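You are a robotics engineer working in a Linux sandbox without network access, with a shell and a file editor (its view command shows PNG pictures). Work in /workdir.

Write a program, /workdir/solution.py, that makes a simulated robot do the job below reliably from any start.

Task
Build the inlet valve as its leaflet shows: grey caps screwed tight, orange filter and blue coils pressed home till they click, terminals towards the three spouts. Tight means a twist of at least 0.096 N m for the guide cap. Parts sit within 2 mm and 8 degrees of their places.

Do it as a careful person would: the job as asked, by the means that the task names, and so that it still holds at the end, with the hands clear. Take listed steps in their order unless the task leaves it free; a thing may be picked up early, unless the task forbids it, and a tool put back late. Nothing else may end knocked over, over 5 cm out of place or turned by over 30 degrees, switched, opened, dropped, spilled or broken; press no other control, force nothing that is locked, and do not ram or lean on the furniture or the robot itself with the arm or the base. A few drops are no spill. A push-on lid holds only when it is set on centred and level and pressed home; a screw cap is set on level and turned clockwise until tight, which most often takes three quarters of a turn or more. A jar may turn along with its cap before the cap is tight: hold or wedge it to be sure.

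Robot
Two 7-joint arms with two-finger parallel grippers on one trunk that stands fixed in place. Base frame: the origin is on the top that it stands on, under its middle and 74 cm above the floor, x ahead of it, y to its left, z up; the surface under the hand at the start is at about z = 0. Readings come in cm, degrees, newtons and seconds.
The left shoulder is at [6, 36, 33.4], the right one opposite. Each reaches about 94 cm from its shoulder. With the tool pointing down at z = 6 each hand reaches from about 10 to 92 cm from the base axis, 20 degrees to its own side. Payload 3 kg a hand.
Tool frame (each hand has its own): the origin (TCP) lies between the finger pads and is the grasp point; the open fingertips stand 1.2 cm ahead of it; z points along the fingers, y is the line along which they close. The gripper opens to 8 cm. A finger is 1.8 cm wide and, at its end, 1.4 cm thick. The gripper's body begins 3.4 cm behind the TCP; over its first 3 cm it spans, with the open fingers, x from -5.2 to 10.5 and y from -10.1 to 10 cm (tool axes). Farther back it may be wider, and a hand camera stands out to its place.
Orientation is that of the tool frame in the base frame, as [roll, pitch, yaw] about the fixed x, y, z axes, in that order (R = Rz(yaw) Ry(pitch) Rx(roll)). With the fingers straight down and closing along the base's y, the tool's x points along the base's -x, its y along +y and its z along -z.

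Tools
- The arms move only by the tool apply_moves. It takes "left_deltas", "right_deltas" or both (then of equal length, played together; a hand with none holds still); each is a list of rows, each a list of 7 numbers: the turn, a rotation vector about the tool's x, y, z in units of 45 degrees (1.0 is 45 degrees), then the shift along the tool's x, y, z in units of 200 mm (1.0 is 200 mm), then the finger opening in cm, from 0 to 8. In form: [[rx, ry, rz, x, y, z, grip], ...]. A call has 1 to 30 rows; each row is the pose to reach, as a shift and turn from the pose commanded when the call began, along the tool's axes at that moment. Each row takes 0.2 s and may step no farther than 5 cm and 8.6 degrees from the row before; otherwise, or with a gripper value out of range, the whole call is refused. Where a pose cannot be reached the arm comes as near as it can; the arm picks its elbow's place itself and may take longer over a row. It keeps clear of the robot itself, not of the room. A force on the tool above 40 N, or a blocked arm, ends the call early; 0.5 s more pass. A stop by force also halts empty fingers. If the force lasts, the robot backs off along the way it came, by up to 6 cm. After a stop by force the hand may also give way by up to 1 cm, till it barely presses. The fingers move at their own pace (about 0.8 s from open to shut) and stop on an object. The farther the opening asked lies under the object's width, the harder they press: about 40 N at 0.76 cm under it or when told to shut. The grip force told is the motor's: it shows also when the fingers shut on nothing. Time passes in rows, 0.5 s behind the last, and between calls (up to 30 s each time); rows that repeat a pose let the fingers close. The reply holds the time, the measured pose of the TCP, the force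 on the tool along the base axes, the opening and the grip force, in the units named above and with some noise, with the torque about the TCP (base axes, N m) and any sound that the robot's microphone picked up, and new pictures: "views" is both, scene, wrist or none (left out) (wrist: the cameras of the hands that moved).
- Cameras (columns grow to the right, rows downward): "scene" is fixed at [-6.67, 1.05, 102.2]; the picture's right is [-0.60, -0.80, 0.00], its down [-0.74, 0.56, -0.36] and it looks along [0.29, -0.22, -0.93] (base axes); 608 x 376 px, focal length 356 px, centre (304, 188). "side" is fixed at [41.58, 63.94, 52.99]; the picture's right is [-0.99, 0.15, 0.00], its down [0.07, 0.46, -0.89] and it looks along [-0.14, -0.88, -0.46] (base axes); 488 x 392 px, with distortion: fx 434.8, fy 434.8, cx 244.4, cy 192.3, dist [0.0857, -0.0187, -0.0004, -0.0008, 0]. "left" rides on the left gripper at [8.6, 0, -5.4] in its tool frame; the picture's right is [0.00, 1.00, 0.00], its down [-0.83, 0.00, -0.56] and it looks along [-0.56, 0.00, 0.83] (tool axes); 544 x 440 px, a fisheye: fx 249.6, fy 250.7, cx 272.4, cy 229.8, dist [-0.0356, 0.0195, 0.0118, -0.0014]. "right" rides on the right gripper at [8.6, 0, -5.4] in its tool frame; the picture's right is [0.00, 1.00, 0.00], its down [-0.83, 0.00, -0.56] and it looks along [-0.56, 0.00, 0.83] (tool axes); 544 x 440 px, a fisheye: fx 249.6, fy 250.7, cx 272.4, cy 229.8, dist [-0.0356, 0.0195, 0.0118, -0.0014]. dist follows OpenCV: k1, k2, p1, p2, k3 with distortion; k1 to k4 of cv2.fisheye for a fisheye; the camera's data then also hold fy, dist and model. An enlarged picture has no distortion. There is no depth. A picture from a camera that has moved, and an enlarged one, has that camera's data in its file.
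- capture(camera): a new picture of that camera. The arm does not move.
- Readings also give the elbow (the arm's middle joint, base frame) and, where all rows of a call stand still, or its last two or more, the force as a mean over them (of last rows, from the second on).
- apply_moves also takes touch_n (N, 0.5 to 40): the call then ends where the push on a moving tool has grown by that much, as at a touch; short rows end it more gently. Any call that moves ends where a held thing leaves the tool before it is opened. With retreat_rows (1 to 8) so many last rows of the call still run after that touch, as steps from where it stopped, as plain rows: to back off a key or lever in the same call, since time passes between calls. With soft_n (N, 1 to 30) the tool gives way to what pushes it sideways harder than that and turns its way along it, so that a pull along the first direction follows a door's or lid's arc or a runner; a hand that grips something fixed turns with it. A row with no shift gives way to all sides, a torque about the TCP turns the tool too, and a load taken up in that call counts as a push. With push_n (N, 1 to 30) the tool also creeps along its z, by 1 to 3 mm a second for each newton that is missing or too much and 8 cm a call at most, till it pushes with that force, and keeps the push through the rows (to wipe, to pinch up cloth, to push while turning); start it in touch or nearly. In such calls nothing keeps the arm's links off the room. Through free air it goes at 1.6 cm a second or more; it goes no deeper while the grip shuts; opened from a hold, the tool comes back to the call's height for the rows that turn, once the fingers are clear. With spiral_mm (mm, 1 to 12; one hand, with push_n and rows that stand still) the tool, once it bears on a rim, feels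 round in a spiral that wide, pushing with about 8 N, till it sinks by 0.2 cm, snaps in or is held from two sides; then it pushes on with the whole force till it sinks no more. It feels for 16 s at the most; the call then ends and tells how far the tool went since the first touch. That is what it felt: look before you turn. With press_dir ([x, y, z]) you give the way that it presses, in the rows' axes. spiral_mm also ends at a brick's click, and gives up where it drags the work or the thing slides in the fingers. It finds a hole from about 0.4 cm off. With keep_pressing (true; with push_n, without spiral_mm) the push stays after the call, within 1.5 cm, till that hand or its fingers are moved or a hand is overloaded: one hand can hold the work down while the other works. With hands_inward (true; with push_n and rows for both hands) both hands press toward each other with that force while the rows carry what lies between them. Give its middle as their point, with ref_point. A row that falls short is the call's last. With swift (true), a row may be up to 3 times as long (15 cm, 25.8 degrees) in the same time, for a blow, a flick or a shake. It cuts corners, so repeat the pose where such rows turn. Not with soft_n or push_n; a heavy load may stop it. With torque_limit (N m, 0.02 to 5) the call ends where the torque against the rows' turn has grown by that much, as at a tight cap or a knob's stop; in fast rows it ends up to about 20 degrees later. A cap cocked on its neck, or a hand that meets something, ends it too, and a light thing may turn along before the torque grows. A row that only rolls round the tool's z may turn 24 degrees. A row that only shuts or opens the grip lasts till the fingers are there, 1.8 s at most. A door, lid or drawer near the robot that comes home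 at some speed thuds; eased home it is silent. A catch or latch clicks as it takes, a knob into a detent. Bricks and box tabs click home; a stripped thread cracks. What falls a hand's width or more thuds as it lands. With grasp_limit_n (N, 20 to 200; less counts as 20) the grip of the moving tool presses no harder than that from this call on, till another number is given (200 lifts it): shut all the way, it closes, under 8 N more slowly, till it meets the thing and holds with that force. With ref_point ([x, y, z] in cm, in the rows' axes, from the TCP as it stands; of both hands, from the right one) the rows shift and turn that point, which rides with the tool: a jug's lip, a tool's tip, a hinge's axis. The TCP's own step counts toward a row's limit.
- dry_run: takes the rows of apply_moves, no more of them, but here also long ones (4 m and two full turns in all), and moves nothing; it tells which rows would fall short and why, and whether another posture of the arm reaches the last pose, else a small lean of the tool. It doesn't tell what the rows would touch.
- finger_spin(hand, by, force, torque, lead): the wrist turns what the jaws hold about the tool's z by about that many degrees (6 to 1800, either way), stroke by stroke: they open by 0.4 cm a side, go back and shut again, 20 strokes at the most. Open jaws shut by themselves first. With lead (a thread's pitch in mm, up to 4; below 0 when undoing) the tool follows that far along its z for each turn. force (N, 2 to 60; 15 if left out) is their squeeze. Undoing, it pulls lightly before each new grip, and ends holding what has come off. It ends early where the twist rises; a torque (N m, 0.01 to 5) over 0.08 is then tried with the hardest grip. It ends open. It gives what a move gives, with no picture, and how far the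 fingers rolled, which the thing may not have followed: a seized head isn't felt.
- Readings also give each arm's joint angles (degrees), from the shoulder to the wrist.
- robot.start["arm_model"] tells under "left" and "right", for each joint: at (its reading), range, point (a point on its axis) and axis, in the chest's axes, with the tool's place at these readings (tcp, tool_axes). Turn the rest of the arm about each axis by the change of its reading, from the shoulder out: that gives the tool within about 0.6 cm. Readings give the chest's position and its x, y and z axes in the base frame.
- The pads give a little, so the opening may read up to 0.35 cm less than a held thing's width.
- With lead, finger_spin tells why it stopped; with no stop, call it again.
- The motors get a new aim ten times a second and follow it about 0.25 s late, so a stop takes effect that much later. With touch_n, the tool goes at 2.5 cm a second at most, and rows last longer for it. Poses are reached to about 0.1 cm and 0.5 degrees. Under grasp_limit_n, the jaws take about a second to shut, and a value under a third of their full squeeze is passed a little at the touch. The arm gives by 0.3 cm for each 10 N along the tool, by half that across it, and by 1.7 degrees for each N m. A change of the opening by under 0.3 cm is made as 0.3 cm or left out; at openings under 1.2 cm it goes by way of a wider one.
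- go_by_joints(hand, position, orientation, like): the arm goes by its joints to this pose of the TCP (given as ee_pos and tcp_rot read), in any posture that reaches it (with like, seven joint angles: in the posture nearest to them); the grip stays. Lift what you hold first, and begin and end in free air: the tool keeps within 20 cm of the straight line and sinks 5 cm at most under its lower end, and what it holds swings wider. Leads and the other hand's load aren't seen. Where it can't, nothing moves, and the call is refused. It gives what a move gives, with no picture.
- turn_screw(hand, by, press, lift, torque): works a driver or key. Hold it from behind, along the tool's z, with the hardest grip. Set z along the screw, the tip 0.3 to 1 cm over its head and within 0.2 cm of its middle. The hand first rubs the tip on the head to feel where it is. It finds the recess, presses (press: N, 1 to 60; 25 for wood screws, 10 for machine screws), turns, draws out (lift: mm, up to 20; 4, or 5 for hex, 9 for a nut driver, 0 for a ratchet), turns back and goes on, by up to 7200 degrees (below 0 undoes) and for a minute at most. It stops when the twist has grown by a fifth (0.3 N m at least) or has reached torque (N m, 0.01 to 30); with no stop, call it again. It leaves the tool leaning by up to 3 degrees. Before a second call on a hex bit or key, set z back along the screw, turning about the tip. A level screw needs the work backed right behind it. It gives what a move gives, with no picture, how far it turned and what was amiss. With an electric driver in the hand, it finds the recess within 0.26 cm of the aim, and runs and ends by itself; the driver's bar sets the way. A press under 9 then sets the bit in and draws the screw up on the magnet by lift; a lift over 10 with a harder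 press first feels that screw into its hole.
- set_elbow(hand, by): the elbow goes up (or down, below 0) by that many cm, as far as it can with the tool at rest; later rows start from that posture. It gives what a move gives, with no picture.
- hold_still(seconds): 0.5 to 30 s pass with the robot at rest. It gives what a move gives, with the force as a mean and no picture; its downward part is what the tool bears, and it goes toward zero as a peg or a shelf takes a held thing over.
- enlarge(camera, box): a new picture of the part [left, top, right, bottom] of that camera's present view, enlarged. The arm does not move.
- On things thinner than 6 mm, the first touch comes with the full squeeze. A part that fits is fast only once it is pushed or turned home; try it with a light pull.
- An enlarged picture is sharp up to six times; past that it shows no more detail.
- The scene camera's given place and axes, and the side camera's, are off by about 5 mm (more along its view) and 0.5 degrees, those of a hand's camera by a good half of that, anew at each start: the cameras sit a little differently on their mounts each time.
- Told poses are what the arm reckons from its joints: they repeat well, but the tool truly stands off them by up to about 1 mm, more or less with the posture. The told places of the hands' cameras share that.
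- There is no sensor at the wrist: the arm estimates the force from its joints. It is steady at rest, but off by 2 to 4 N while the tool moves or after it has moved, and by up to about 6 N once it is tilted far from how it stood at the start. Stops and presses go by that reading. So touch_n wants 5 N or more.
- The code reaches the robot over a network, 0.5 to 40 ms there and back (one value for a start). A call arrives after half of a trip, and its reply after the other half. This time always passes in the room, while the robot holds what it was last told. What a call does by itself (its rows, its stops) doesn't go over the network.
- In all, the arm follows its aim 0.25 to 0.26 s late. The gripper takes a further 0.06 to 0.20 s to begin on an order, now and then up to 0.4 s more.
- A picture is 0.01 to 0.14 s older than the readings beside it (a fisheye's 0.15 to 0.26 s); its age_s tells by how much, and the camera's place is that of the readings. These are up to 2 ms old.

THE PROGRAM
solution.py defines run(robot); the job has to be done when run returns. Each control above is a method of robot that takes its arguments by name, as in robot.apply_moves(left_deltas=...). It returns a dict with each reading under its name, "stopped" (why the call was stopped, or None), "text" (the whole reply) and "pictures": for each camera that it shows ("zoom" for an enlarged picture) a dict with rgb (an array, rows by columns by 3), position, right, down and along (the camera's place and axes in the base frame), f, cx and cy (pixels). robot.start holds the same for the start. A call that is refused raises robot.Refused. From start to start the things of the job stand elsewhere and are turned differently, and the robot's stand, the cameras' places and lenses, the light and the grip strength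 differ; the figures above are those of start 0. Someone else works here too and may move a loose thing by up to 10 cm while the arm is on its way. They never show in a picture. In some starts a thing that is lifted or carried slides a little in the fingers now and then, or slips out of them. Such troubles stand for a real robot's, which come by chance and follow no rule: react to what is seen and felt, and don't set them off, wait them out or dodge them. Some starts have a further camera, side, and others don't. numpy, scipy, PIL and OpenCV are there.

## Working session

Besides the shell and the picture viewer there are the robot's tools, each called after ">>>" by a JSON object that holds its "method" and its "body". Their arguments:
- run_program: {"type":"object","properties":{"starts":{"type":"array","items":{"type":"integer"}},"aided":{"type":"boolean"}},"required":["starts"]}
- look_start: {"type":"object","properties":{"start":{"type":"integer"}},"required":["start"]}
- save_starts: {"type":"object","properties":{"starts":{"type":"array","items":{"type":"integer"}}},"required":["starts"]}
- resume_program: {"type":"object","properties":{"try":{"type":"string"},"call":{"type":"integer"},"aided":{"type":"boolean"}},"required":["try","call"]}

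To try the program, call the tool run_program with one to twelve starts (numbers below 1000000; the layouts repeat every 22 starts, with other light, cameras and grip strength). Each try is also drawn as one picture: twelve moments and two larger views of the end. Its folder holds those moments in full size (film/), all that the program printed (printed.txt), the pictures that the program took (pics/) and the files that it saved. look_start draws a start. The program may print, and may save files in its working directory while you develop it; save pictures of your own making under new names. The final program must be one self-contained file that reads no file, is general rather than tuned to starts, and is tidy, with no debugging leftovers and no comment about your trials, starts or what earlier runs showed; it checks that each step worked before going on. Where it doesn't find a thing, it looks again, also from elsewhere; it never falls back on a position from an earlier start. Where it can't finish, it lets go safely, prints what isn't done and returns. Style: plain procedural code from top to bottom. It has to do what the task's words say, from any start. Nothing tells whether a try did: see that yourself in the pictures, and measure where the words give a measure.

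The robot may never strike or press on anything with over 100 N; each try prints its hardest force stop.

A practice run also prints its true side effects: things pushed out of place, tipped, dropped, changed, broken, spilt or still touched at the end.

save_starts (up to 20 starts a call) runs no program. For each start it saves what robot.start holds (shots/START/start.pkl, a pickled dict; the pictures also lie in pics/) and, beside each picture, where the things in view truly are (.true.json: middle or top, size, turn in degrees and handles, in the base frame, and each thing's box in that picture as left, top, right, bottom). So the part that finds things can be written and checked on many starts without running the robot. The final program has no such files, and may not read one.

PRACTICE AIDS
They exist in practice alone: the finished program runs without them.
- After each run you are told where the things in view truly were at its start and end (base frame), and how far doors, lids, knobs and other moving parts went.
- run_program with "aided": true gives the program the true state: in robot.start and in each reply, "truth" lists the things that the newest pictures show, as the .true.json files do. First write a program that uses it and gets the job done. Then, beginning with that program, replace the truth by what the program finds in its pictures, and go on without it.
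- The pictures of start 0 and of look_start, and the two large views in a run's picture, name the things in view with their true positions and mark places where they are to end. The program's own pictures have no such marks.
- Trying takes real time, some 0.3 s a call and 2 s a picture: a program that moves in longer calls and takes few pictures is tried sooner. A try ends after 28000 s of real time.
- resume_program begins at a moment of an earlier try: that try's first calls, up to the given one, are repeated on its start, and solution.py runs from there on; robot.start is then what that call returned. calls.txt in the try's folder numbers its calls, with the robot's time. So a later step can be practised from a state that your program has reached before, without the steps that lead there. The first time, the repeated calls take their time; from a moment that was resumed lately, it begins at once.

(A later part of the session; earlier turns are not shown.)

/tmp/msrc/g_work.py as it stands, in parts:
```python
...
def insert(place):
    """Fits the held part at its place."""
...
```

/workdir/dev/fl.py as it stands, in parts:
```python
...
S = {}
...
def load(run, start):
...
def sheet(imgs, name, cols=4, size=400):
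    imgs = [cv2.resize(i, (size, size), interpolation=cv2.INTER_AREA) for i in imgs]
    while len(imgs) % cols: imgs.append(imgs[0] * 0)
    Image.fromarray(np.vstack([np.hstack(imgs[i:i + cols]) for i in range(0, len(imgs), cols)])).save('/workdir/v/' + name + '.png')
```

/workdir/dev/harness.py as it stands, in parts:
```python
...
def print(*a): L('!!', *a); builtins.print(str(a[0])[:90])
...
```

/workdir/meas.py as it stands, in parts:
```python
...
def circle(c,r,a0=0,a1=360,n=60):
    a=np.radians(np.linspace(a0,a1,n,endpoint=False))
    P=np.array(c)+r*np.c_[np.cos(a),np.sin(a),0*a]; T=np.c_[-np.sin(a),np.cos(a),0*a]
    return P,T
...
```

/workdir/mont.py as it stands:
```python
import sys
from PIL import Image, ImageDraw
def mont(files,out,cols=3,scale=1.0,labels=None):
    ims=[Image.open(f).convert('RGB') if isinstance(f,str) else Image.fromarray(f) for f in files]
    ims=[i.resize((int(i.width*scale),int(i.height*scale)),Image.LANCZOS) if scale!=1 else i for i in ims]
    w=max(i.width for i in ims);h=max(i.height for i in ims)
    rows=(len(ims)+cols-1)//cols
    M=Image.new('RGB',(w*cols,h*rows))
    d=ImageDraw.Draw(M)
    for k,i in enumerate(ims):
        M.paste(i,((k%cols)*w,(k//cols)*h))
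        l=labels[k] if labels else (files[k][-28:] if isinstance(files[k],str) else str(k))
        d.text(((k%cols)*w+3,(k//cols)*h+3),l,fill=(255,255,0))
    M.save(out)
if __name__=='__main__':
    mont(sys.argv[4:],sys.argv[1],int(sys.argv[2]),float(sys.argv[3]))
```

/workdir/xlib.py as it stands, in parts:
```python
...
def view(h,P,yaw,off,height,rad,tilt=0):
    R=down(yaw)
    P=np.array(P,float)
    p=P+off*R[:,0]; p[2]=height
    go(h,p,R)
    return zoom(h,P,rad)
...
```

```bash
cd /workdir; cat dev/x3.py; cat dev/fl.py; cat dev/lib.py | head -60; cat ev.sh lg.sh; nproc; free -g
```

```text
# ---- drop experiment (dev only)
def finish():
    rng = np.random.default_rng(int(abs(now['left_ee_pos'][1] * 1000 + middle(all_of('coil')[0])[0] * 1000)))
    drops = []
    order = ['plunger', 'diaphragm', 'filter', 'plunger', 'cap', 'diaphragm', 'coil', 'plunger', 'diaphragm', 'cap', 'coil']
    pickle.dump([_slim(v) for v in _scans], open('scans.pkl', 'wb'))
    for kind in order:
        try:
            parts = [p for p in loose(kind) if not p.get('done')]
            place = next(p for p in PLACES if p[0] == kind) if kind == 'filter' else (kind, 0.0, float(rng.choice(SEATS)))
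            for _ in range(2):
                if not held and parts:
                    plan = plan_direct(parts, place) or (kind == 'cap' and plan_fetch(parts))
                    if not plan: break
                    take(plan)
            if not held: continue
            hand = held['hand']
            mode = rng.choice(['origin', 'sight', 'over', 'mid'], p=[0.35, 0.25, 0.2, 0.2] if kind == 'plunger' else [0.15, 0.35, 0.25, 0.25])
            if mode != 'origin':
                grip = held if held['fits'] else dict(held, inside=grasp_of(dict(kind=kind, pose=np.eye(4)), 0, 0)['inside'])
                act = plan_fitting(hand, grip, place, all_of('valve'))
                if act is None: mode = 'origin'
                else:
                    travel(hand, act['posture'])
                    if mode != 'sight': move(hand, act['way'][1])
                    if mode == 'mid': lower(hand, raised(act['goal'], FITS[kind]['entry'] + rng.uniform(1.2, 3)))
            at = tool(hand) @ held['inside']; at = carry(at, MIDDLES[kind])
            before = [dict(t) for t in things]
            heard.clear(); set_opening(hand, held['width'] + 2); held.clear(); command('hold_still', seconds=3); sounds = list(heard)
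            rise(hand, 14)
            post = min(POSTS, key=lambda p: abs(p[1] - at[1]))
            views = scan([post])
            truth = now.get('truth') or []
            cands = [t for t in truth if _KIND.get(t['name']) == kind and not any(norm(np.array(t['centre']) - middle(k)) < 0.9 for k in all_of(kind))]
            if not cands:
                command('capture', camera='scene'); truth = now.get('truth') or []
                cands = [t for t in truth if _KIND.get(t['name']) == kind and not any(norm(np.array(t['centre']) - middle(k)) < 0.9 for k in all_of(kind))]
            t = min(cands, key=lambda t: norm(np.array(t['centre']) - at)) if cands else None
            v = all_of('valve')[0]['pose'][:3, 3]
            L('DROP', kind, mode, at - v * (1, 1, 0), '->', t and (np.array(t['centre']) - v * (1, 1, 0), t['tilt'], t['yaw'], t['foot_top_z']), sounds)
            drops.append(dict(kind=kind, mode=mode, at=at, truth=t, all=truth, things=before, views=[_slim(x) for x in views], wide=_slim(bench['views'][-1]), mount=dict(mount), tint=dict(bench_tint)))
            pickle.dump(drops, open('drops.pkl', 'wb'))
            if t:
                A = turn(Z, t['yaw'] - 90) @ turn(Y, t['tilt'])
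                things.append(dict(kind=kind, pose=pose(np.array(t['centre']) - carry(A, MIDDLES[kind])) @ A, floor=t['foot_top_z'][0], done=True))
        except Trouble as trouble:
            print(trouble)
            try: recover()
            except Trouble: pass
_scans = []
_scan = scan
def scan(posts):
    v = _scan(posts); _scans.extend(v); return v
"""load fits of a run; S = namespace of the source"""
import pickle, glob, json, sys, os, numpy as np, cv2
from PIL import Image
S = {}
exec(compile(''.join(open(f).read() for f in sorted(glob.glob('/workdir/src/*.py'))), 'src', 'exec'), S)
np.set_printoptions(precision=2, suppress=True, linewidth=200)
def load(run, start):
    d = f'/workdir/runs/{run}_start{start}/'
    recs = pickle.load(open(d + 'fits.pkl', 'rb'))
    metas = {f: json.load(open(f)) for f in sorted(glob.glob(d + 'pics/*.json')) if 'true' not in f}
    def pic(v):
        best = min(metas, key=lambda f: np.abs(np.array(metas[f]['position']) - v['position']).sum() + np.abs(np.array(metas[f]['along']) - v['along']).sum() * 10 + abs(metas[f]['f'] - v['f']) / 100 + abs(metas[f]['cx'] - v['cx']) / 100+ abs(metas[f]['cy'] - v['cy']) / 100)
        return dict(v, rgb=np.array(Image.open(best[:-5] + '.png').convert('RGB')), file=best)
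    def get(i):
        r = dict(recs[i]); r['views'] = [pic(v) for v in r['views']]
        S['things'][:] = [dict(t) for t in r['things']]; S['mount'].update(r['mount']); S['bench_tint'].update(r['tint'])
        return r
    return recs, get
def draw(view, thing, colour=(0, 255, 0), img=None, scale=1):
    img = cv2.resize(view['rgb'], None, fx=scale, fy=scale) if img is None else img
    pts, _ = S['seen_edges'](view, thing)
    for u, v in S['pixels'](view, S['carry'](thing['pose'], pts)) * scale: cv2.circle(img, (int(round(u)), int(round(v))), 1, colour, -1)
    return img
def sheet(imgs, name, cols=4, size=400):
    imgs = [cv2.resize(i, (size, size), interpolation=cv2.INTER_AREA) for i in imgs]
    while len(imgs) % cols: imgs.append(imgs[0] * 0)
    Image.fromarray(np.vstack([np.hstack(imgs[i:i + cols]) for i in range(0, len(imgs), cols)])).save('/workdir/v/' + name + '.png')
import sys,pickle,glob,json,os
sys.path.insert(0,'/workdir')
from mont import mont
def load(run):
    return pickle.load(open(glob.glob(f'/workdir/runs/{run}/**/views.pkl',recursive=True)[0],'rb'))
SURVEYS=sorted([os.path.basename(p) for p in glob.glob('/workdir/runs/01[78]_start*')],key=lambda s:int(s.split('start')[1]))
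def source(g,upto='z'):
    for f in sorted(glob.glob('/workdir/src/*.py')):
        if os.path.basename(f)[0]<=upto: exec(compile(open(f).read(),f,'exec'),g)
    g['np'].set_printoptions(precision=2,suppress=True,linewidth=170)
KIND={'valve diaphragm':'diaphragm','valve plunger':'plunger','guide cap':'cap','valve coil':'coil','inlet filter':'filter'}
def truth_things(g,truth):
    np=g['np']; out=[]
    for t in truth:
        k=KIND.get(t['name'])
        if not k: continue
        turn,pose,X,Y,Z=g['turn'],g['pose'],g['X'],g['Y'],g['Z']
        if k=='coil': A=turn(Z,t['yaw']-90); c=[0.7,0,1.4]
        elif k=='cap': A=turn(Z,t['yaw'])@turn(Y,t['tilt']); c=[0,0,2.35]
        else: A=turn(Z,t['yaw'])@turn(Y,t['tilt']); c=g['MIDDLES'][k]
        out.append(dict(kind=k,pose=pose(np.array(t['centre'])-g['carry'](A,c))@A))
    return out
def overlay(g,view,ths,scale=1):
    cv2,np=g['cv2'],g['np']; im=cv2.resize(view['rgb'],None,fx=scale,fy=scale)
    for t in ths:
        p,_=g['seen_edges'](view,t)
        for u,v in (g['pixels'](view,g['carry'](t['pose'],p))+.5)*scale-.5: cv2.circle(im,(int(round(u*16)),int(round(v*16))),9,(255,0,0),-1,cv2.LINE_AA,4)
    return im
def setup(g,d):
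    np=g['np']; g['things'].clear(); g['lenses'].update(d['lenses'])
    for h in g['HANDS']:
        g['mount'][h]=np.eye(4)
        w=[v for v in d['views'] if v['name']=='wide' and v['hand']==h]
        g['learn_bench_tint'](w[0] if w else d['lenses'][h])
#!/bin/sh
# ev.sh run start : events only
grep -E "^(TAKE|PUT|INSERT|!!|BUILDER|END| LEFT| fit\[[0-9]+\] (look|seen|sits|chec))|REFUSED|Traceback|Error" /workdir/runs/$1_start$2/log.txt | sed -E 's/ +/ /g; s/\[ /[/g; s/ \]/]/g' | cut -c1-${3:-200}
#!/bin/sh
# lg.sh run start from to : log lines between call numbers, without the survey's searches
awk -v a=$3 -v b=$4 '{ if (match($0, /^  #[0-9]+/)) n = substr($0, 4, RLENGTH - 3) + 0; if (n >= a && n <= b && $0 !~ /^ search find/) print }' /workdir/runs/$1_start$2/log.txt | sed -E 's/ +/ /g; s/\[ /[/g; s/ \]/]/g' | cut -c1-${5:-230}
2
               total        used        free      shared  buff/cache   available
Mem:               3           0           3           0           0           3
Swap:              0           0           0
```

View /workdir/start0/pics/000_scene.png

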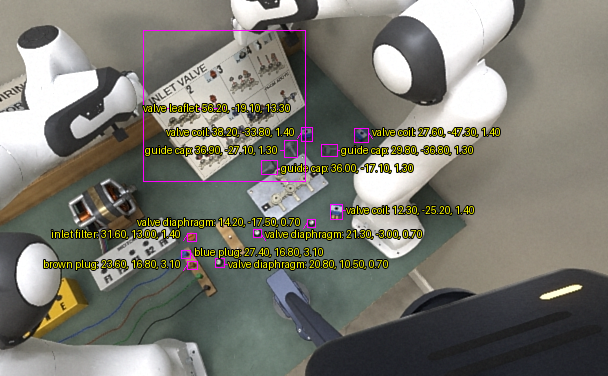

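```bash
cd /workdir; cat > dev/dr.py <<'EOF'
import sys; sys.path.insert(0,'/workdir/dev')
from fl import *
STARTS=[0,3,4,8,11,12,14,15,18,19,20,21]
def pic(st,v,suffix='zoom'):
    f=f"/workdir/runs/036_start{st}/pics/{v['n']:03d}_{suffix}.png"
    return dict(v,rgb=np.array(Image.open(f).convert('RGB')),file=f)
def drops(st): return pickle.load(open(f'/workdir/runs/036_start{st}/drops.pkl','rb'))
def scans(st): return [pic(st,v) for v in pickle.load(open(f'/workdir/runs/036_start{st}/scans.pkl','rb'))]
def setup(st,d):
    S['things'][:]=[dict(t) for t in d['things']]; S['mount'].update(d['mount']); S['bench_tint'].update(d['tint'])
    return [pic(st,v) for v in d['views']]
EOF
python - <<'EOF'
import sys; sys.path.insert(0,'/workdir/dev')
from dr import *
for st in STARTS:
    for i,d in enumerate(drops(st)):
        v=[t for t in d['things'] if t['kind']=='valve'][0]['pose'][:3,3]
        t=d['truth']
        print(st,i,d['kind'][:5],d['mode'],(d['at']-v).round(0), t and ((np.array(t['centre'])-v).round(1),round(t['tilt']),t['foot_top_z'][0]), len(d['views']))
print(d['truth'])
EOF
```

```text
0 0 plung sight [ 6. -4. 13.] (array([ 6.7, -5.3,  1.4]), 90, 0.9) 2
0 1 diaph over [-0.  5. 13.] (array([-0.2,  5.5,  4. ]), 123, 2.4) 2
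0 2 plung mid [-0. -0.  8.] (array([-0. , -0.1,  4.7]), 0, 3.1) 2
0 3 cap over [ 1.  0. 14.] (array([-1.4, 28.4,  1.3]), 111, -1.7) 2
0 4 diaph sight [ 7.  3. 13.] (array([6.6, 3.5, 1.7]), 0, 1.0) 2
0 5 coil sight [ 6.  0. 13.] (array([15.7,  5.1,  1.4]), 0, 0.0) 2
0 6 plung over [ 0.  5. 13.] (array([2.3, 9.4, 1.4]), 90, 0.9) 2
0 7 cap sight [ 5. -8. 14.] (array([ 17.2, -12.3,   1.3]), 111, -1.7) 2
3 0 plung over [-0. -5. 13.] (array([ 0. , -5.2,  4.7]), 0, 3.1) 2
3 1 diaph over [ 0. -5. 13.] (array([ 0. , -5.3,  7. ]), 0, 6.3) 2
3 2 filte sight [12.  0. 12.] (array([12.5,  0. ,  1.4]), 0, 0.0) 2
3 3 plung over [ 0. -5. 13.] (array([-7.7,  0.3,  0.4]), 90, -0.1) 2
3 4 cap sight [ 8. -3. 13.] (array([10.2,  1.8,  2.4]), 0, 0.0) 2
3 5 diaph sight [ 7. -3. 13.] (array([ 6.8, -4.4,  1.7]), 0, 1.0) 2
3 6 plung sight [ 7. -3. 13.] (array([ 4.7, -4.8,  1.4]), 90, 0.9) 2
3 7 cap mid [-0.  1. 10.] (array([0.1, 3.6, 4.2]), 119, 0.9) 2
4 0 plung over [-0.  5. 13.] (array([-0.1,  4.3,  3.8]), 75, 3.0) 2
4 1 diaph origin [18. 26. 13.] (array([18.1, 25.5,  0.7]), 0, 0.0) 2
4 2 filte sight [13. -0. 13.] (array([15.4, -0.9,  1.2]), 81, -0.7) 2
4 3 plung mid [-0. -0.  8.] (array([-10.5,   2. ,   0.4]), 90, -0.1) 2
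4 4 cap sight [ 5.  7. 14.] (array([9.1, 4.8, 1.8]), 127, -1.6) 2
4 5 diaph mid [-0.  5.  7.] (array([0.2, 5.2, 4.3]), 43, 2.7) 2
4 6 plung over [ 0.  5. 13.] (array([-9.8, 17.6,  0.4]), 90, -0.1) 2
4 7 cap over [-1.  5. 14.] (array([-8.4,  8.8,  1.3]), 111, -1.9) 2
8 0 plung origin [ 3. 22. 13.] (array([ 2.7, 22.3,  1.9]), 0, 0.3) 2
8 1 diaph sight [  2. -12.  13.] (array([-20.5, -34.6,   1.1]), 104, -0.7) 2
8 2 filte sight [13.  0. 12.] (array([ 9.7, -1.8,  1.2]), 81, -0.7) 2
8 3 plung origin [-2. 22.  8.] (array([-1.3, 22.4,  1.9]), 12, 0.3) 2
8 4 cap origin [-15. -13.  14.] (array([-11.2,  -9.3,   1.3]), 111, -1.6) 2
8 5 plung origin [-6. 22.  8.] (array([-5.7, 22.3,  1.9]), 0, 0.3) 2
8 6 cap mid [-1. -1. 11.] (array([11.4, -8.7,  1.3]), 111, -1.6) 2
11 0 plung sight [ 6. -9. 13.] (array([ 4.3, -7.5,  1.4]), 90, 1.0) 2
11 1 diaph origin [ 9. 19. 13.] (array([ 8.5, 17.7,  0.7]), 0, 0.0) 2
11 2 diaph sight [ 7.  2. 13.] (array([18.2,  0.6,  0.9]), 123, -0.7) 2
11 3 plung sight [ 6. -3. 13.] (array([ 9.2, -3.3,  0.8]), 114, -0.2) 2
11 4 cap sight [ 0. -7. 10.] (array([ 10.2, -12.7,   2.4]), 0, 0.0) 2
12 0 plung mid [ 0. -0.  9.] (array([ 6.4, -5. ,  1.4]), 90, 0.9) 2
12 1 diaph mid [-0. -5.  6.] (array([ -6.3, -14.1,   0.7]), 0, 0.0) 2
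12 2 filte mid [ 6. -0.  7.] (array([5.5, 0.2, 5.2]), 15, 3.5) 2
12 3 plung over [-0. -5. 13.] (array([ 4.4, -5.6,  1.4]), 90, 0.9) 2
12 4 cap origin [-11.  10.  14.] (array([-12.5,   9.4,   1.3]), 111, -1.2) 2
12 5 diaph over [-0.  5. 13.] (array([-6.9,  2. ,  0.7]), 0, 0.0) 2
12 6 plung origin [-6. 23. 13.] (array([-5.6, 22.6,  1.9]), 0, 0.3) 2
12 7 cap mid [ 1.  5. 11.] (array([16.8, 10.6,  2.4]), 0, 0.0) 2
14 0 plung origin [ 3. 23. 13.] (array([ 3. , 22.3,  1.9]), 15, 0.3) 2
14 1 diaph origin [12. -3. 13.] (array([12.4, -2.6,  0.7]), 0, 0.0) 2
14 2 plung origin [-1. 22. 13.] (array([-0.2, 22.6,  1.5]), 89, 1.1) 2
14 3 cap mid [ 1.  0. 10.] (array([4.6, 7. , 3.4]), 0, 1.0) 2
14 4 diaph sight [ 6.  2. 13.] (array([ 9.2, 10.1,  0.9]), 123, -0.7) 2
14 5 plung mid [-0.  5.  8.] (array([-1. , 17.6,  0.4]), 90, -0.1) 2
14 6 diaph sight [ 0.  2. 13.] (array([-0.5,  4.6,  4. ]), 134, 2.4) 2
14 7 cap sight [ 8.  2. 13.] (array([18.4, 16.7,  1.3]), 111, -1.7) 2
15 0 plung over [ 0.  5. 11.] (array([0.1, 5.3, 4.7]), 0, 3.1) 2
15 1 plung origin [-1. 22.  8.] (array([-1.4, 22.5,  1.9]), 0, 0.3) 2
15 2 cap mid [-2.  6.  9.] (array([-8.9,  8.1,  1.3]), 111, -1.4) 2
15 3 plung over [-0.  5. 11.] (array([3. , 2.4, 1.4]), 90, 1.0) 2
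15 4 diaph mid [0. 5. 6.] (array([0.1, 5.2, 3.8]), 0, 3.1) 2
15 5 cap over [ 1.  1. 10.] (array([ 7.4, -8.2,  3.4]), 0, 1.0) 2
18 0 plung origin [ 3. 23. 13.] (array([ 2.8, 22.4,  1.9]), 0, 0.3) 2
18 1 diaph over [ 0.  5. 13.] (array([0.1, 5.2, 3.8]), 0, 3.1) 2
18 2 plung sight [ 4. 11. 13.] (array([ 3.5, 13.9,  0.4]), 90, 0.0) 2
18 3 cap sight [ 8.  2. 12.] (array([18.4, 17. ,  1.3]), 111, -1.6) 2
18 4 diaph sight [ 5.  0. 13.] (array([4.9, 0.4, 5.1]), 0, 4.4) 2
18 5 coil over [-1.  5. 13.] (array([-0.6,  5.2,  6.3]), 0, 4.9) 2
18 6 plung origin [-6. 23. 13.] (array([-5.7, 21.8,  1.6]), 90, 1.1) 2
18 7 cap over [ 0.  5. 14.] None 2
19 0 plung origin [ 3. 22. 13.] (array([ 2.6, 29.8,  0.4]), 90, -0.1) 2
19 1 diaph mid [-0. -0.  5.] (array([-0.1, -0.1,  3.8]), 0, 3.1) 2
19 2 filte over [ 6.  0. 12.] (array([-9.6, -9.8,  1.2]), 81, -0.4) 2
19 3 plung over [ 0. -5. 13.] (array([ 0.1, -5.1,  4.7]), 0, 3.1) 2
19 4 cap mid [-0. -4. 12.] (array([-14.7,  -7.9,   1.3]), 111, -1.9) 2
19 5 diaph mid [0. 5. 6.] (array([0.1, 5.1, 4.1]), 21, 3.1) 2
19 6 plung sight [ 2.  7. 13.] (array([5.2, 9.1, 1.4]), 90, 0.9) 2
20 0 plung mid [ 0. -5.  8.] (array([ 0.1, -5.2,  4.7]), 0, 3.1) 2
20 1 diaph origin [ 2. 17. 13.] (array([ 2.9, 17.2,  0.9]), 123, -0.7) 2
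20 2 filte sight [12.  0. 12.] (array([12.8,  7. ,  1.2]), 81, -0.4) 2
20 3 plung origin [-2. 22. 13.] (array([ 1.1, 22.6,  1.6]), 90, 1.2) 2
20 4 diaph origin [-3. 13. 13.] (array([-3.5, 12.8,  0.7]), 0, 0.0) 2
20 5 diaph over [ 0. -5. 13.] (array([-5.6, -2.1,  1.3]), 49, -0.2) 2
20 6 cap sight [ 3. 10. 13.] (array([10.9, -3.3,  1.3]), 111, -1.6) 2
21 0 plung over [ 0.  0. 13.] (array([ 0. , -0.3,  4.7]), 0, 3.1) 2
21 1 diaph over [-0. -0. 13.] (array([ 0. , -0.1,  4.1]), 18, 2.9) 2
21 2 filte mid [6. 0. 8.] (array([5.7, 0. , 4.6]), 0, 3.2) 2
21 3 plung origin [-1. 23. 13.] (array([ 5.1, 11.9,  0.4]), 90, 0.0) 2
21 4 cap sight [ 6.  9. 11.] (array([ 5.8, 11.5,  1.8]), 127, -1.7) 2
21 5 diaph sight [ 7. -5. 13.] (array([12.1, -4.1,  0.7]), 0, 0.0) 2
21 6 plung sight [ 6. -3. 13.] (array([-1.7, -2.2,  2.1]), 59, 0.9) 2
21 7 cap origin [14. -1. 12.] (array([13.5, -0.8,  1.3]), 111, -1.5) 2
{'name': 'guide cap', 'centre': [39.4, -19.3, 1.3], 'size': [3.7, 3.7, 4.7], 'yaw': -81.0, 'tilt': 111, 'foot_top_z': [-1.5, 4.2]}
```

```bash
cd /workdir; python - <<'EOF'
import sys; sys.path.insert(0,'/workdir/dev')
from dr import *
ims=[]
for st in STARTS:
    for i,d in enumerate(drops(st)):
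        t=d['truth']
        if not t or d['kind'] not in('plunger','diaphragm'): continue
        v=[x for x in d['things'] if x['kind']=='valve'][0]['pose'][:3,3]
        if t['centre'][2]<0.95 and not abs(t['tilt']-114)<2: continue
        views=setup(st,d); c=np.array(t['centre'])
        w=min(views,key=lambda w:np.abs(S['pixels'](w,c)-np.array(w['rgb'].shape[1::-1])/2).max())
        u,vv=S['pixels'](w,c).astype(int)
        im=np.pad(w['rgb'],((200,200),(200,200),(0,0)))[vv+200-70:vv+200+70,u+200-70:u+200+70]
        if im.shape[:2]!=(140,140): continue
        im=cv2.resize(im,(200,200),interpolation=cv2.INTER_CUBIC)
        cv2.putText(im,f"{st}.{i} {d['kind'][:2]} t{t['tilt']}",(3,14),0,0.5,(255,0,0),1)
        ims.append(im)
print(len(ims), w['rgb'].shape, w['f'])
sheet(ims,'d1',cols=8,size=200)
EOF
```

```text
Traceback (most recent call last):
  File "<stdin>", line 10, in <module>
  File "/workdir/dev/dr.py", line 11, in setup
    return [pic(st,v) for v in d['views']]
            ~~~^^^^^^
  File "/workdir/dev/dr.py", line 6, in pic
    return dict(v,rgb=np.array(Image.open(f).convert('RGB')),file=f)
                               ~~~~~~~~~~^^^
FileNotFoundError: [Errno 2] No such file or directory: '/workdir/runs/036_start0/pics/096_zoom.png'
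```

View /workdir/v/d1.png

```text
The path /workdir/v/d1.png does not exist. Please provide a valid path.
```

```bash
cd /workdir; ls runs/036_start0/pics | tr '\n' ' ' | cut -c1-2500; python - <<'EOF'
import sys; sys.path.insert(0,'/workdir/dev')
from dr import *
print([[v['n'] for v in d['views']] for d in drops(0)], [v['n'] for v in pickle.load(open('runs/036_start0/scans.pkl','rb'))])
EOF
df -h /workdir | tail -1; du -sh runs
```

```text
000_left.json 000_left.png 000_right.json 000_right.png 000_scene.json 000_scene.png 000_side.json 000_side.png 007_right.json 007_right.png 008_zoom.json 008_zoom.png 009_zoom.json 009_zoom.png 012_right.json 012_right.png 013_zoom.json 013_zoom.png 014_zoom.json 014_zoom.png 018_right.json 018_right.png 019_zoom.json 019_zoom.png 020_zoom.json 020_zoom.png 024_right.json 024_right.png 027_right.json 027_right.png 031_right.json 031_right.png 041_left.json 041_left.png 045_zoom.json 045_zoom.png 050_zoom.json 050_zoom.png 055_zoom.json 055_zoom.png 059_zoom.json 059_zoom.png 067_zoom.json 067_zoom.png 071_zoom.json 071_zoom.png 075_zoom.json 075_zoom.png 079_zoom.json 079_zoom.png 097_zoom.json 097_zoom.png 106_zoom.json 106_zoom.png 113_left.json 113_left.png 114_zoom.json 114_zoom.png 115_zoom.json 115_zoom.png 120_zoom.json 120_zoom.png 129_zoom.json 129_zoom.png 137_left.json 137_left.png 138_zoom.json 138_zoom.png 139_zoom.json 139_zoom.png 145_zoom.json 145_zoom.png 154_zoom.json 154_zoom.png 165_left.json 165_left.png 166_zoom.json 166_zoom.png 167_zoom.json 167_zoom.png 172_zoom.json 172_zoom.png 182_zoom.json 182_zoom.png 190_left.json 190_left.png 191_zoom.json 191_zoom.png 192_zoom.json 192_zoom.png 197_zoom.json 197_zoom.png 207_zoom.json 207_zoom.png 214_left.json 214_left.png 215_zoom.json 215_zoom.png 216_zoom.json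 216_zoom.png 220_zoom.json 220_zoom.png 230_zoom.json 230_zoom.png 236_left.json 236_left.png 237_zoom.json 237_zoom.png 238_zoom.json 238_zoom.png 244_zoom.json 244_zoom.png 252_zoom.json 252_zoom.png 260_left.json 260_left.png 261_zoom.json 261_zoom.png 262_zoom.json 262_zoom.png 268_zoom.json 268_zoom.png 278_zoom.json 278_zoom.png 288_right.json 288_right.png 289_zoom.json 289_zoom.png 290_zoom.json 290_zoom.png 
[[96, 97], [117, 118], [142, 143], [164, 165], [186, 187], [207, 208], [229, 230], [255, 256]] [7, 8, 12, 13, 17, 18]
/dev/vda        252G  4.2G   77G   6% /
2.6G	runs
```

```bash
cd /workdir; cat > dev/dr.py <<'EOF'
import sys; sys.path.insert(0,'/workdir/dev')
from fl import *
STARTS=[0,3,4,8,11,12,14,15,18,19,20,21]
_m={}
def pic(st,v,run='036'):
    if (run,st) not in _m: _m[run,st]={f: json.load(open(f)) for f in sorted(glob.glob(f'/workdir/runs/{run}_start{st}/pics/*.json')) if 'true' not in f}
    metas=_m[run,st]
    f=min(metas, key=lambda f: np.abs(np.array(metas[f]['position']) - v['position']).sum() + np.abs(np.array(metas[f]['along']) - v['along']).sum() * 10 + abs(metas[f]['f'] - v['f']) / 100 + abs(metas[f]['cx'] - v['cx']) / 100+ abs(metas[f]['cy'] - v['cy']) / 100 + abs(int(os.path.basename(f)[:3])-v['n']*1.13)*1e-3)
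    return dict(v,rgb=np.array(Image.open(f[:-5]+'.png').convert('RGB')),file=f)
def drops(st): return pickle.load(open(f'/workdir/runs/036_start{st}/drops.pkl','rb'))
def scans(st): return [pic(st,v) for v in pickle.load(open(f'/workdir/runs/036_start{st}/scans.pkl','rb'))]
def setup(st,d):
    S['things'][:]=[dict(t) for t in d['things']]; S['mount'].update(d['mount']); S['bench_tint'].update(d['tint'])
    return [pic(st,v) for v in d['views']]
EOF
python - <<'EOF'
import sys; sys.path.insert(0,'/workdir/dev')
from dr import *
print([[os.path.basename(w['file'])[:3] for w in setup(0,d)] for d in drops(0)])
ims=[]
for st in STARTS:
    for i,d in enumerate(drops(st)):
        t=d['truth']
        if not t or d['kind'] not in('plunger','diaphragm'): continue
        v=[x for x in d['things'] if x['kind']=='valve'][0]['pose'][:3,3]
        if t['centre'][2]<0.95 and not abs(t['tilt']-114)<2: continue
        views=setup(st,d); c=np.array(t['centre'])
        w=min(views,key=lambda w:np.abs(S['pixels'](w,c)-np.array(w['rgb'].shape[1::-1])/2).max())
        u,vv=S['pixels'](w,c).astype(int)
        im=np.pad(w['rgb'],((200,200),(200,200),(0,0)))[vv+200-70:vv+200+70,u+200-70:u+200+70]
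        if im.shape[:2]!=(140,140): continue
        im=cv2.resize(im,(200,200),interpolation=cv2.INTER_CUBIC)
        cv2.putText(im,f"{st}.{i} {d['kind'][:2]} t{t['tilt']}",(3,14),0,0.5,(255,0,0),1)
        ims.append(im)
print(len(ims), w['rgb'].shape, w['f'])
sheet(ims,'d1',cols=8,size=200)
EOF
```

```text
[['114', '115'], ['138', '139'], ['166', '167'], ['191', '192'], ['215', '216'], ['237', '238'], ['261', '262'], ['289', '290']]
41 (544, 544, 3) 629.6
```

View /workdir/v/d1.png

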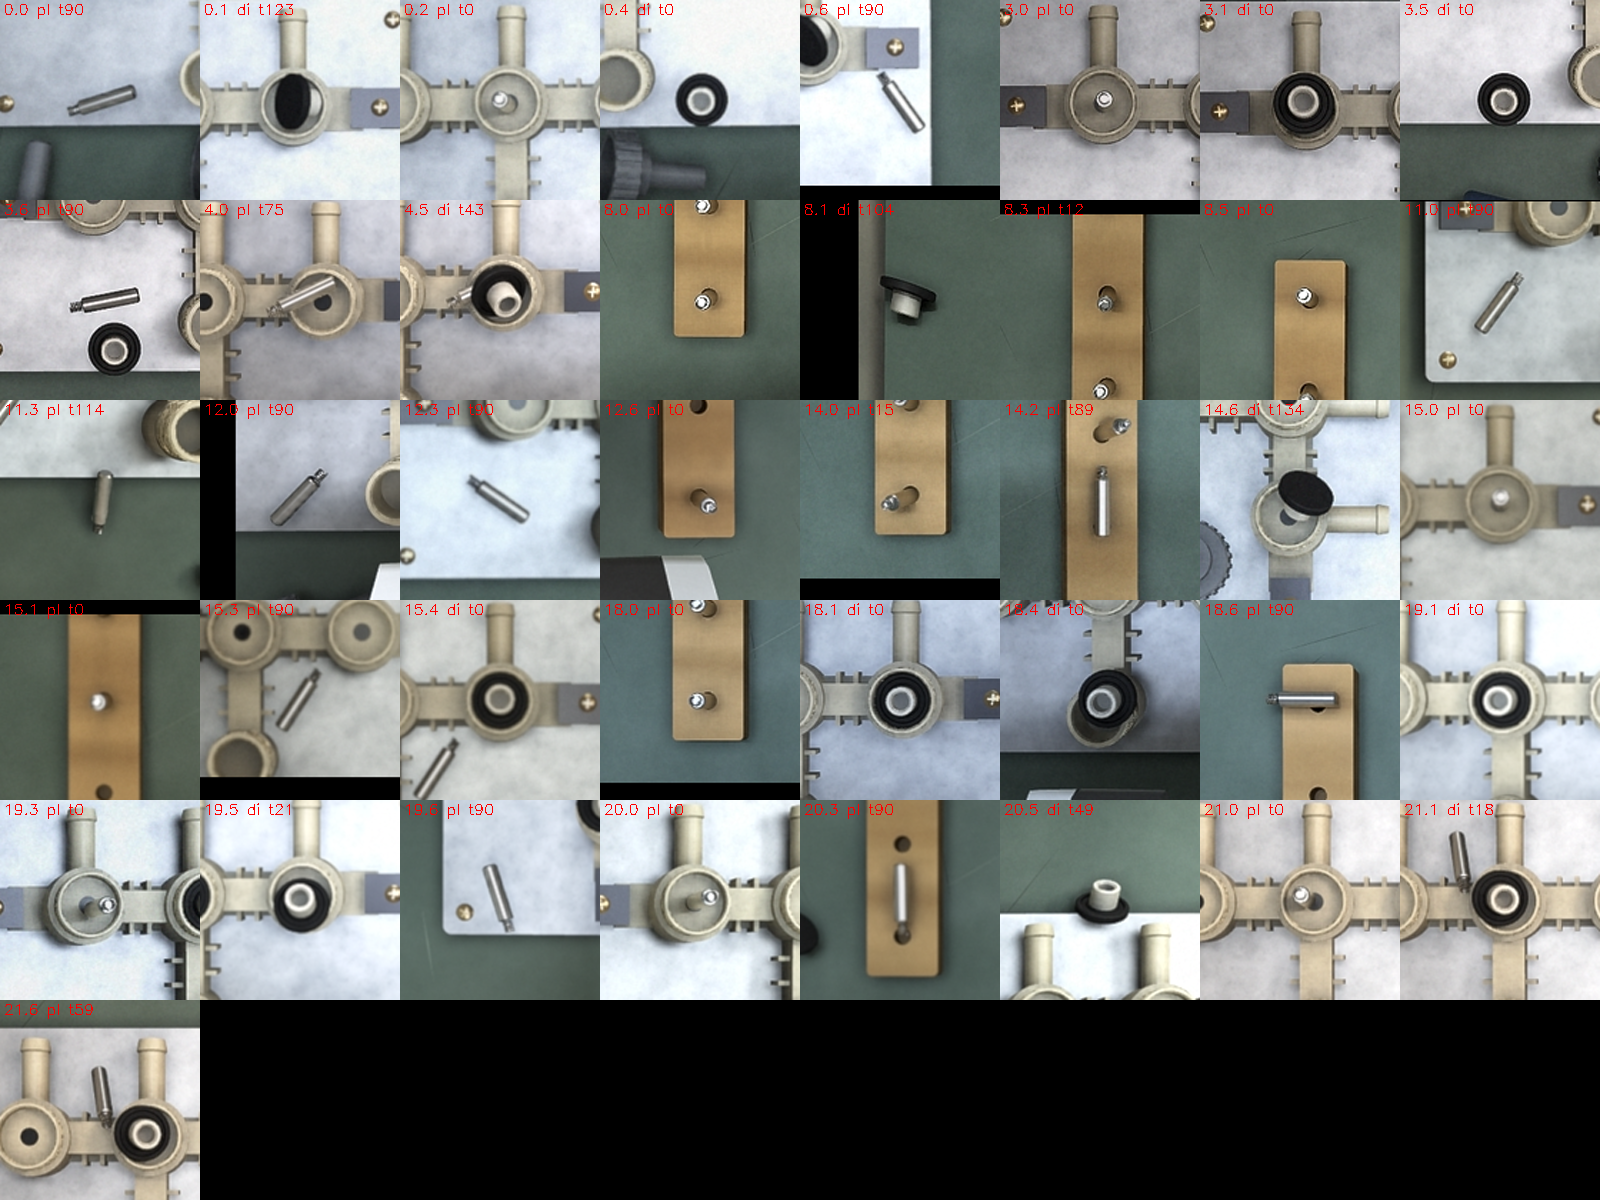

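```bash
cd /workdir; cat > /tmp/n1.py <<'EOF'
import sys; sys.path.insert(0,'/workdir/dev')
from dr import *
from numpy.linalg import norm
pixels,carry,camera_of,sample,above=(S[k] for k in ('pixels','carry','camera_of','sample','above'))
def novelty(view, survey):
    camera=camera_of(view)
    earlier=min(survey,key=lambda old: norm(old['told'][:3,3]-camera[:3,3])+40*norm(old['told'][:3,2]-camera[:3,2]))
    rows, columns = np.indices(view["rgb"].shape[:2])
    rays = np.dstack([(columns - view["cx"]) / view["f"], (rows - view["cy"]) / view["f"], np.ones(rows.shape)])@camera[:3,:3].T
    before = sample(earlier["rgb"], pixels(earlier, camera[:3,3]+rays*(1-camera[2,3])/rays[...,2:]))
    a,b=(np.log(cv2.GaussianBlur(im.astype(np.float32),(0,0),1.0)+12) for im in (view['rgb'],before))
    light=cv2.medianBlur(np.clip(128+100*(a-b),0,255).astype(np.uint8),121)/np.float32(100)-1.28
    a=a-light
    k=np.ones((5,5))
    ch=np.maximum(np.maximum(a-cv2.dilate(b,k),cv2.erode(b,k)-a),0)
    return above(norm(ch,axis=-1),0.2,0.08)*(cv2.erode(before.max(-1),k)>0),before,earlier
if __name__=='__main__':
  ims=[]
  for st,i in [(0,0),(0,6),(4,0),(11,3),(14,2),(15,3),(19,0),(21,6)]:
    d=drops(st)[i]; views=setup(st,d); c=np.array(d['truth']['centre'])
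    w=min(views,key=lambda w:np.abs(pixels(w,c)-272).max())
    n,b,e=novelty(w,scans(st)); print(w['hand'],e['hand'],norm(e['told'][:3,3]-w['told'][:3,3]))
    im=w['rgb'].copy(); cv2.circle(im,tuple(pixels(w,c).astype(int)),40,(255,0,0),1)
    ims+=[im,(np.dstack([n]*3)*255).astype(np.uint8)]
  sheet(ims,'d2',cols=4,size=380)
EOF
python /tmp/n1.py
```

```text
left right 0.17804493814764585
left right 0.16822603841260597
left left 0.06708203932499411
right right 0.0538516480713462
left left 0.09273618495495717
right right 0.04123105625618047
left right 0.2063976744055029
left left 0.07483314773547724
```

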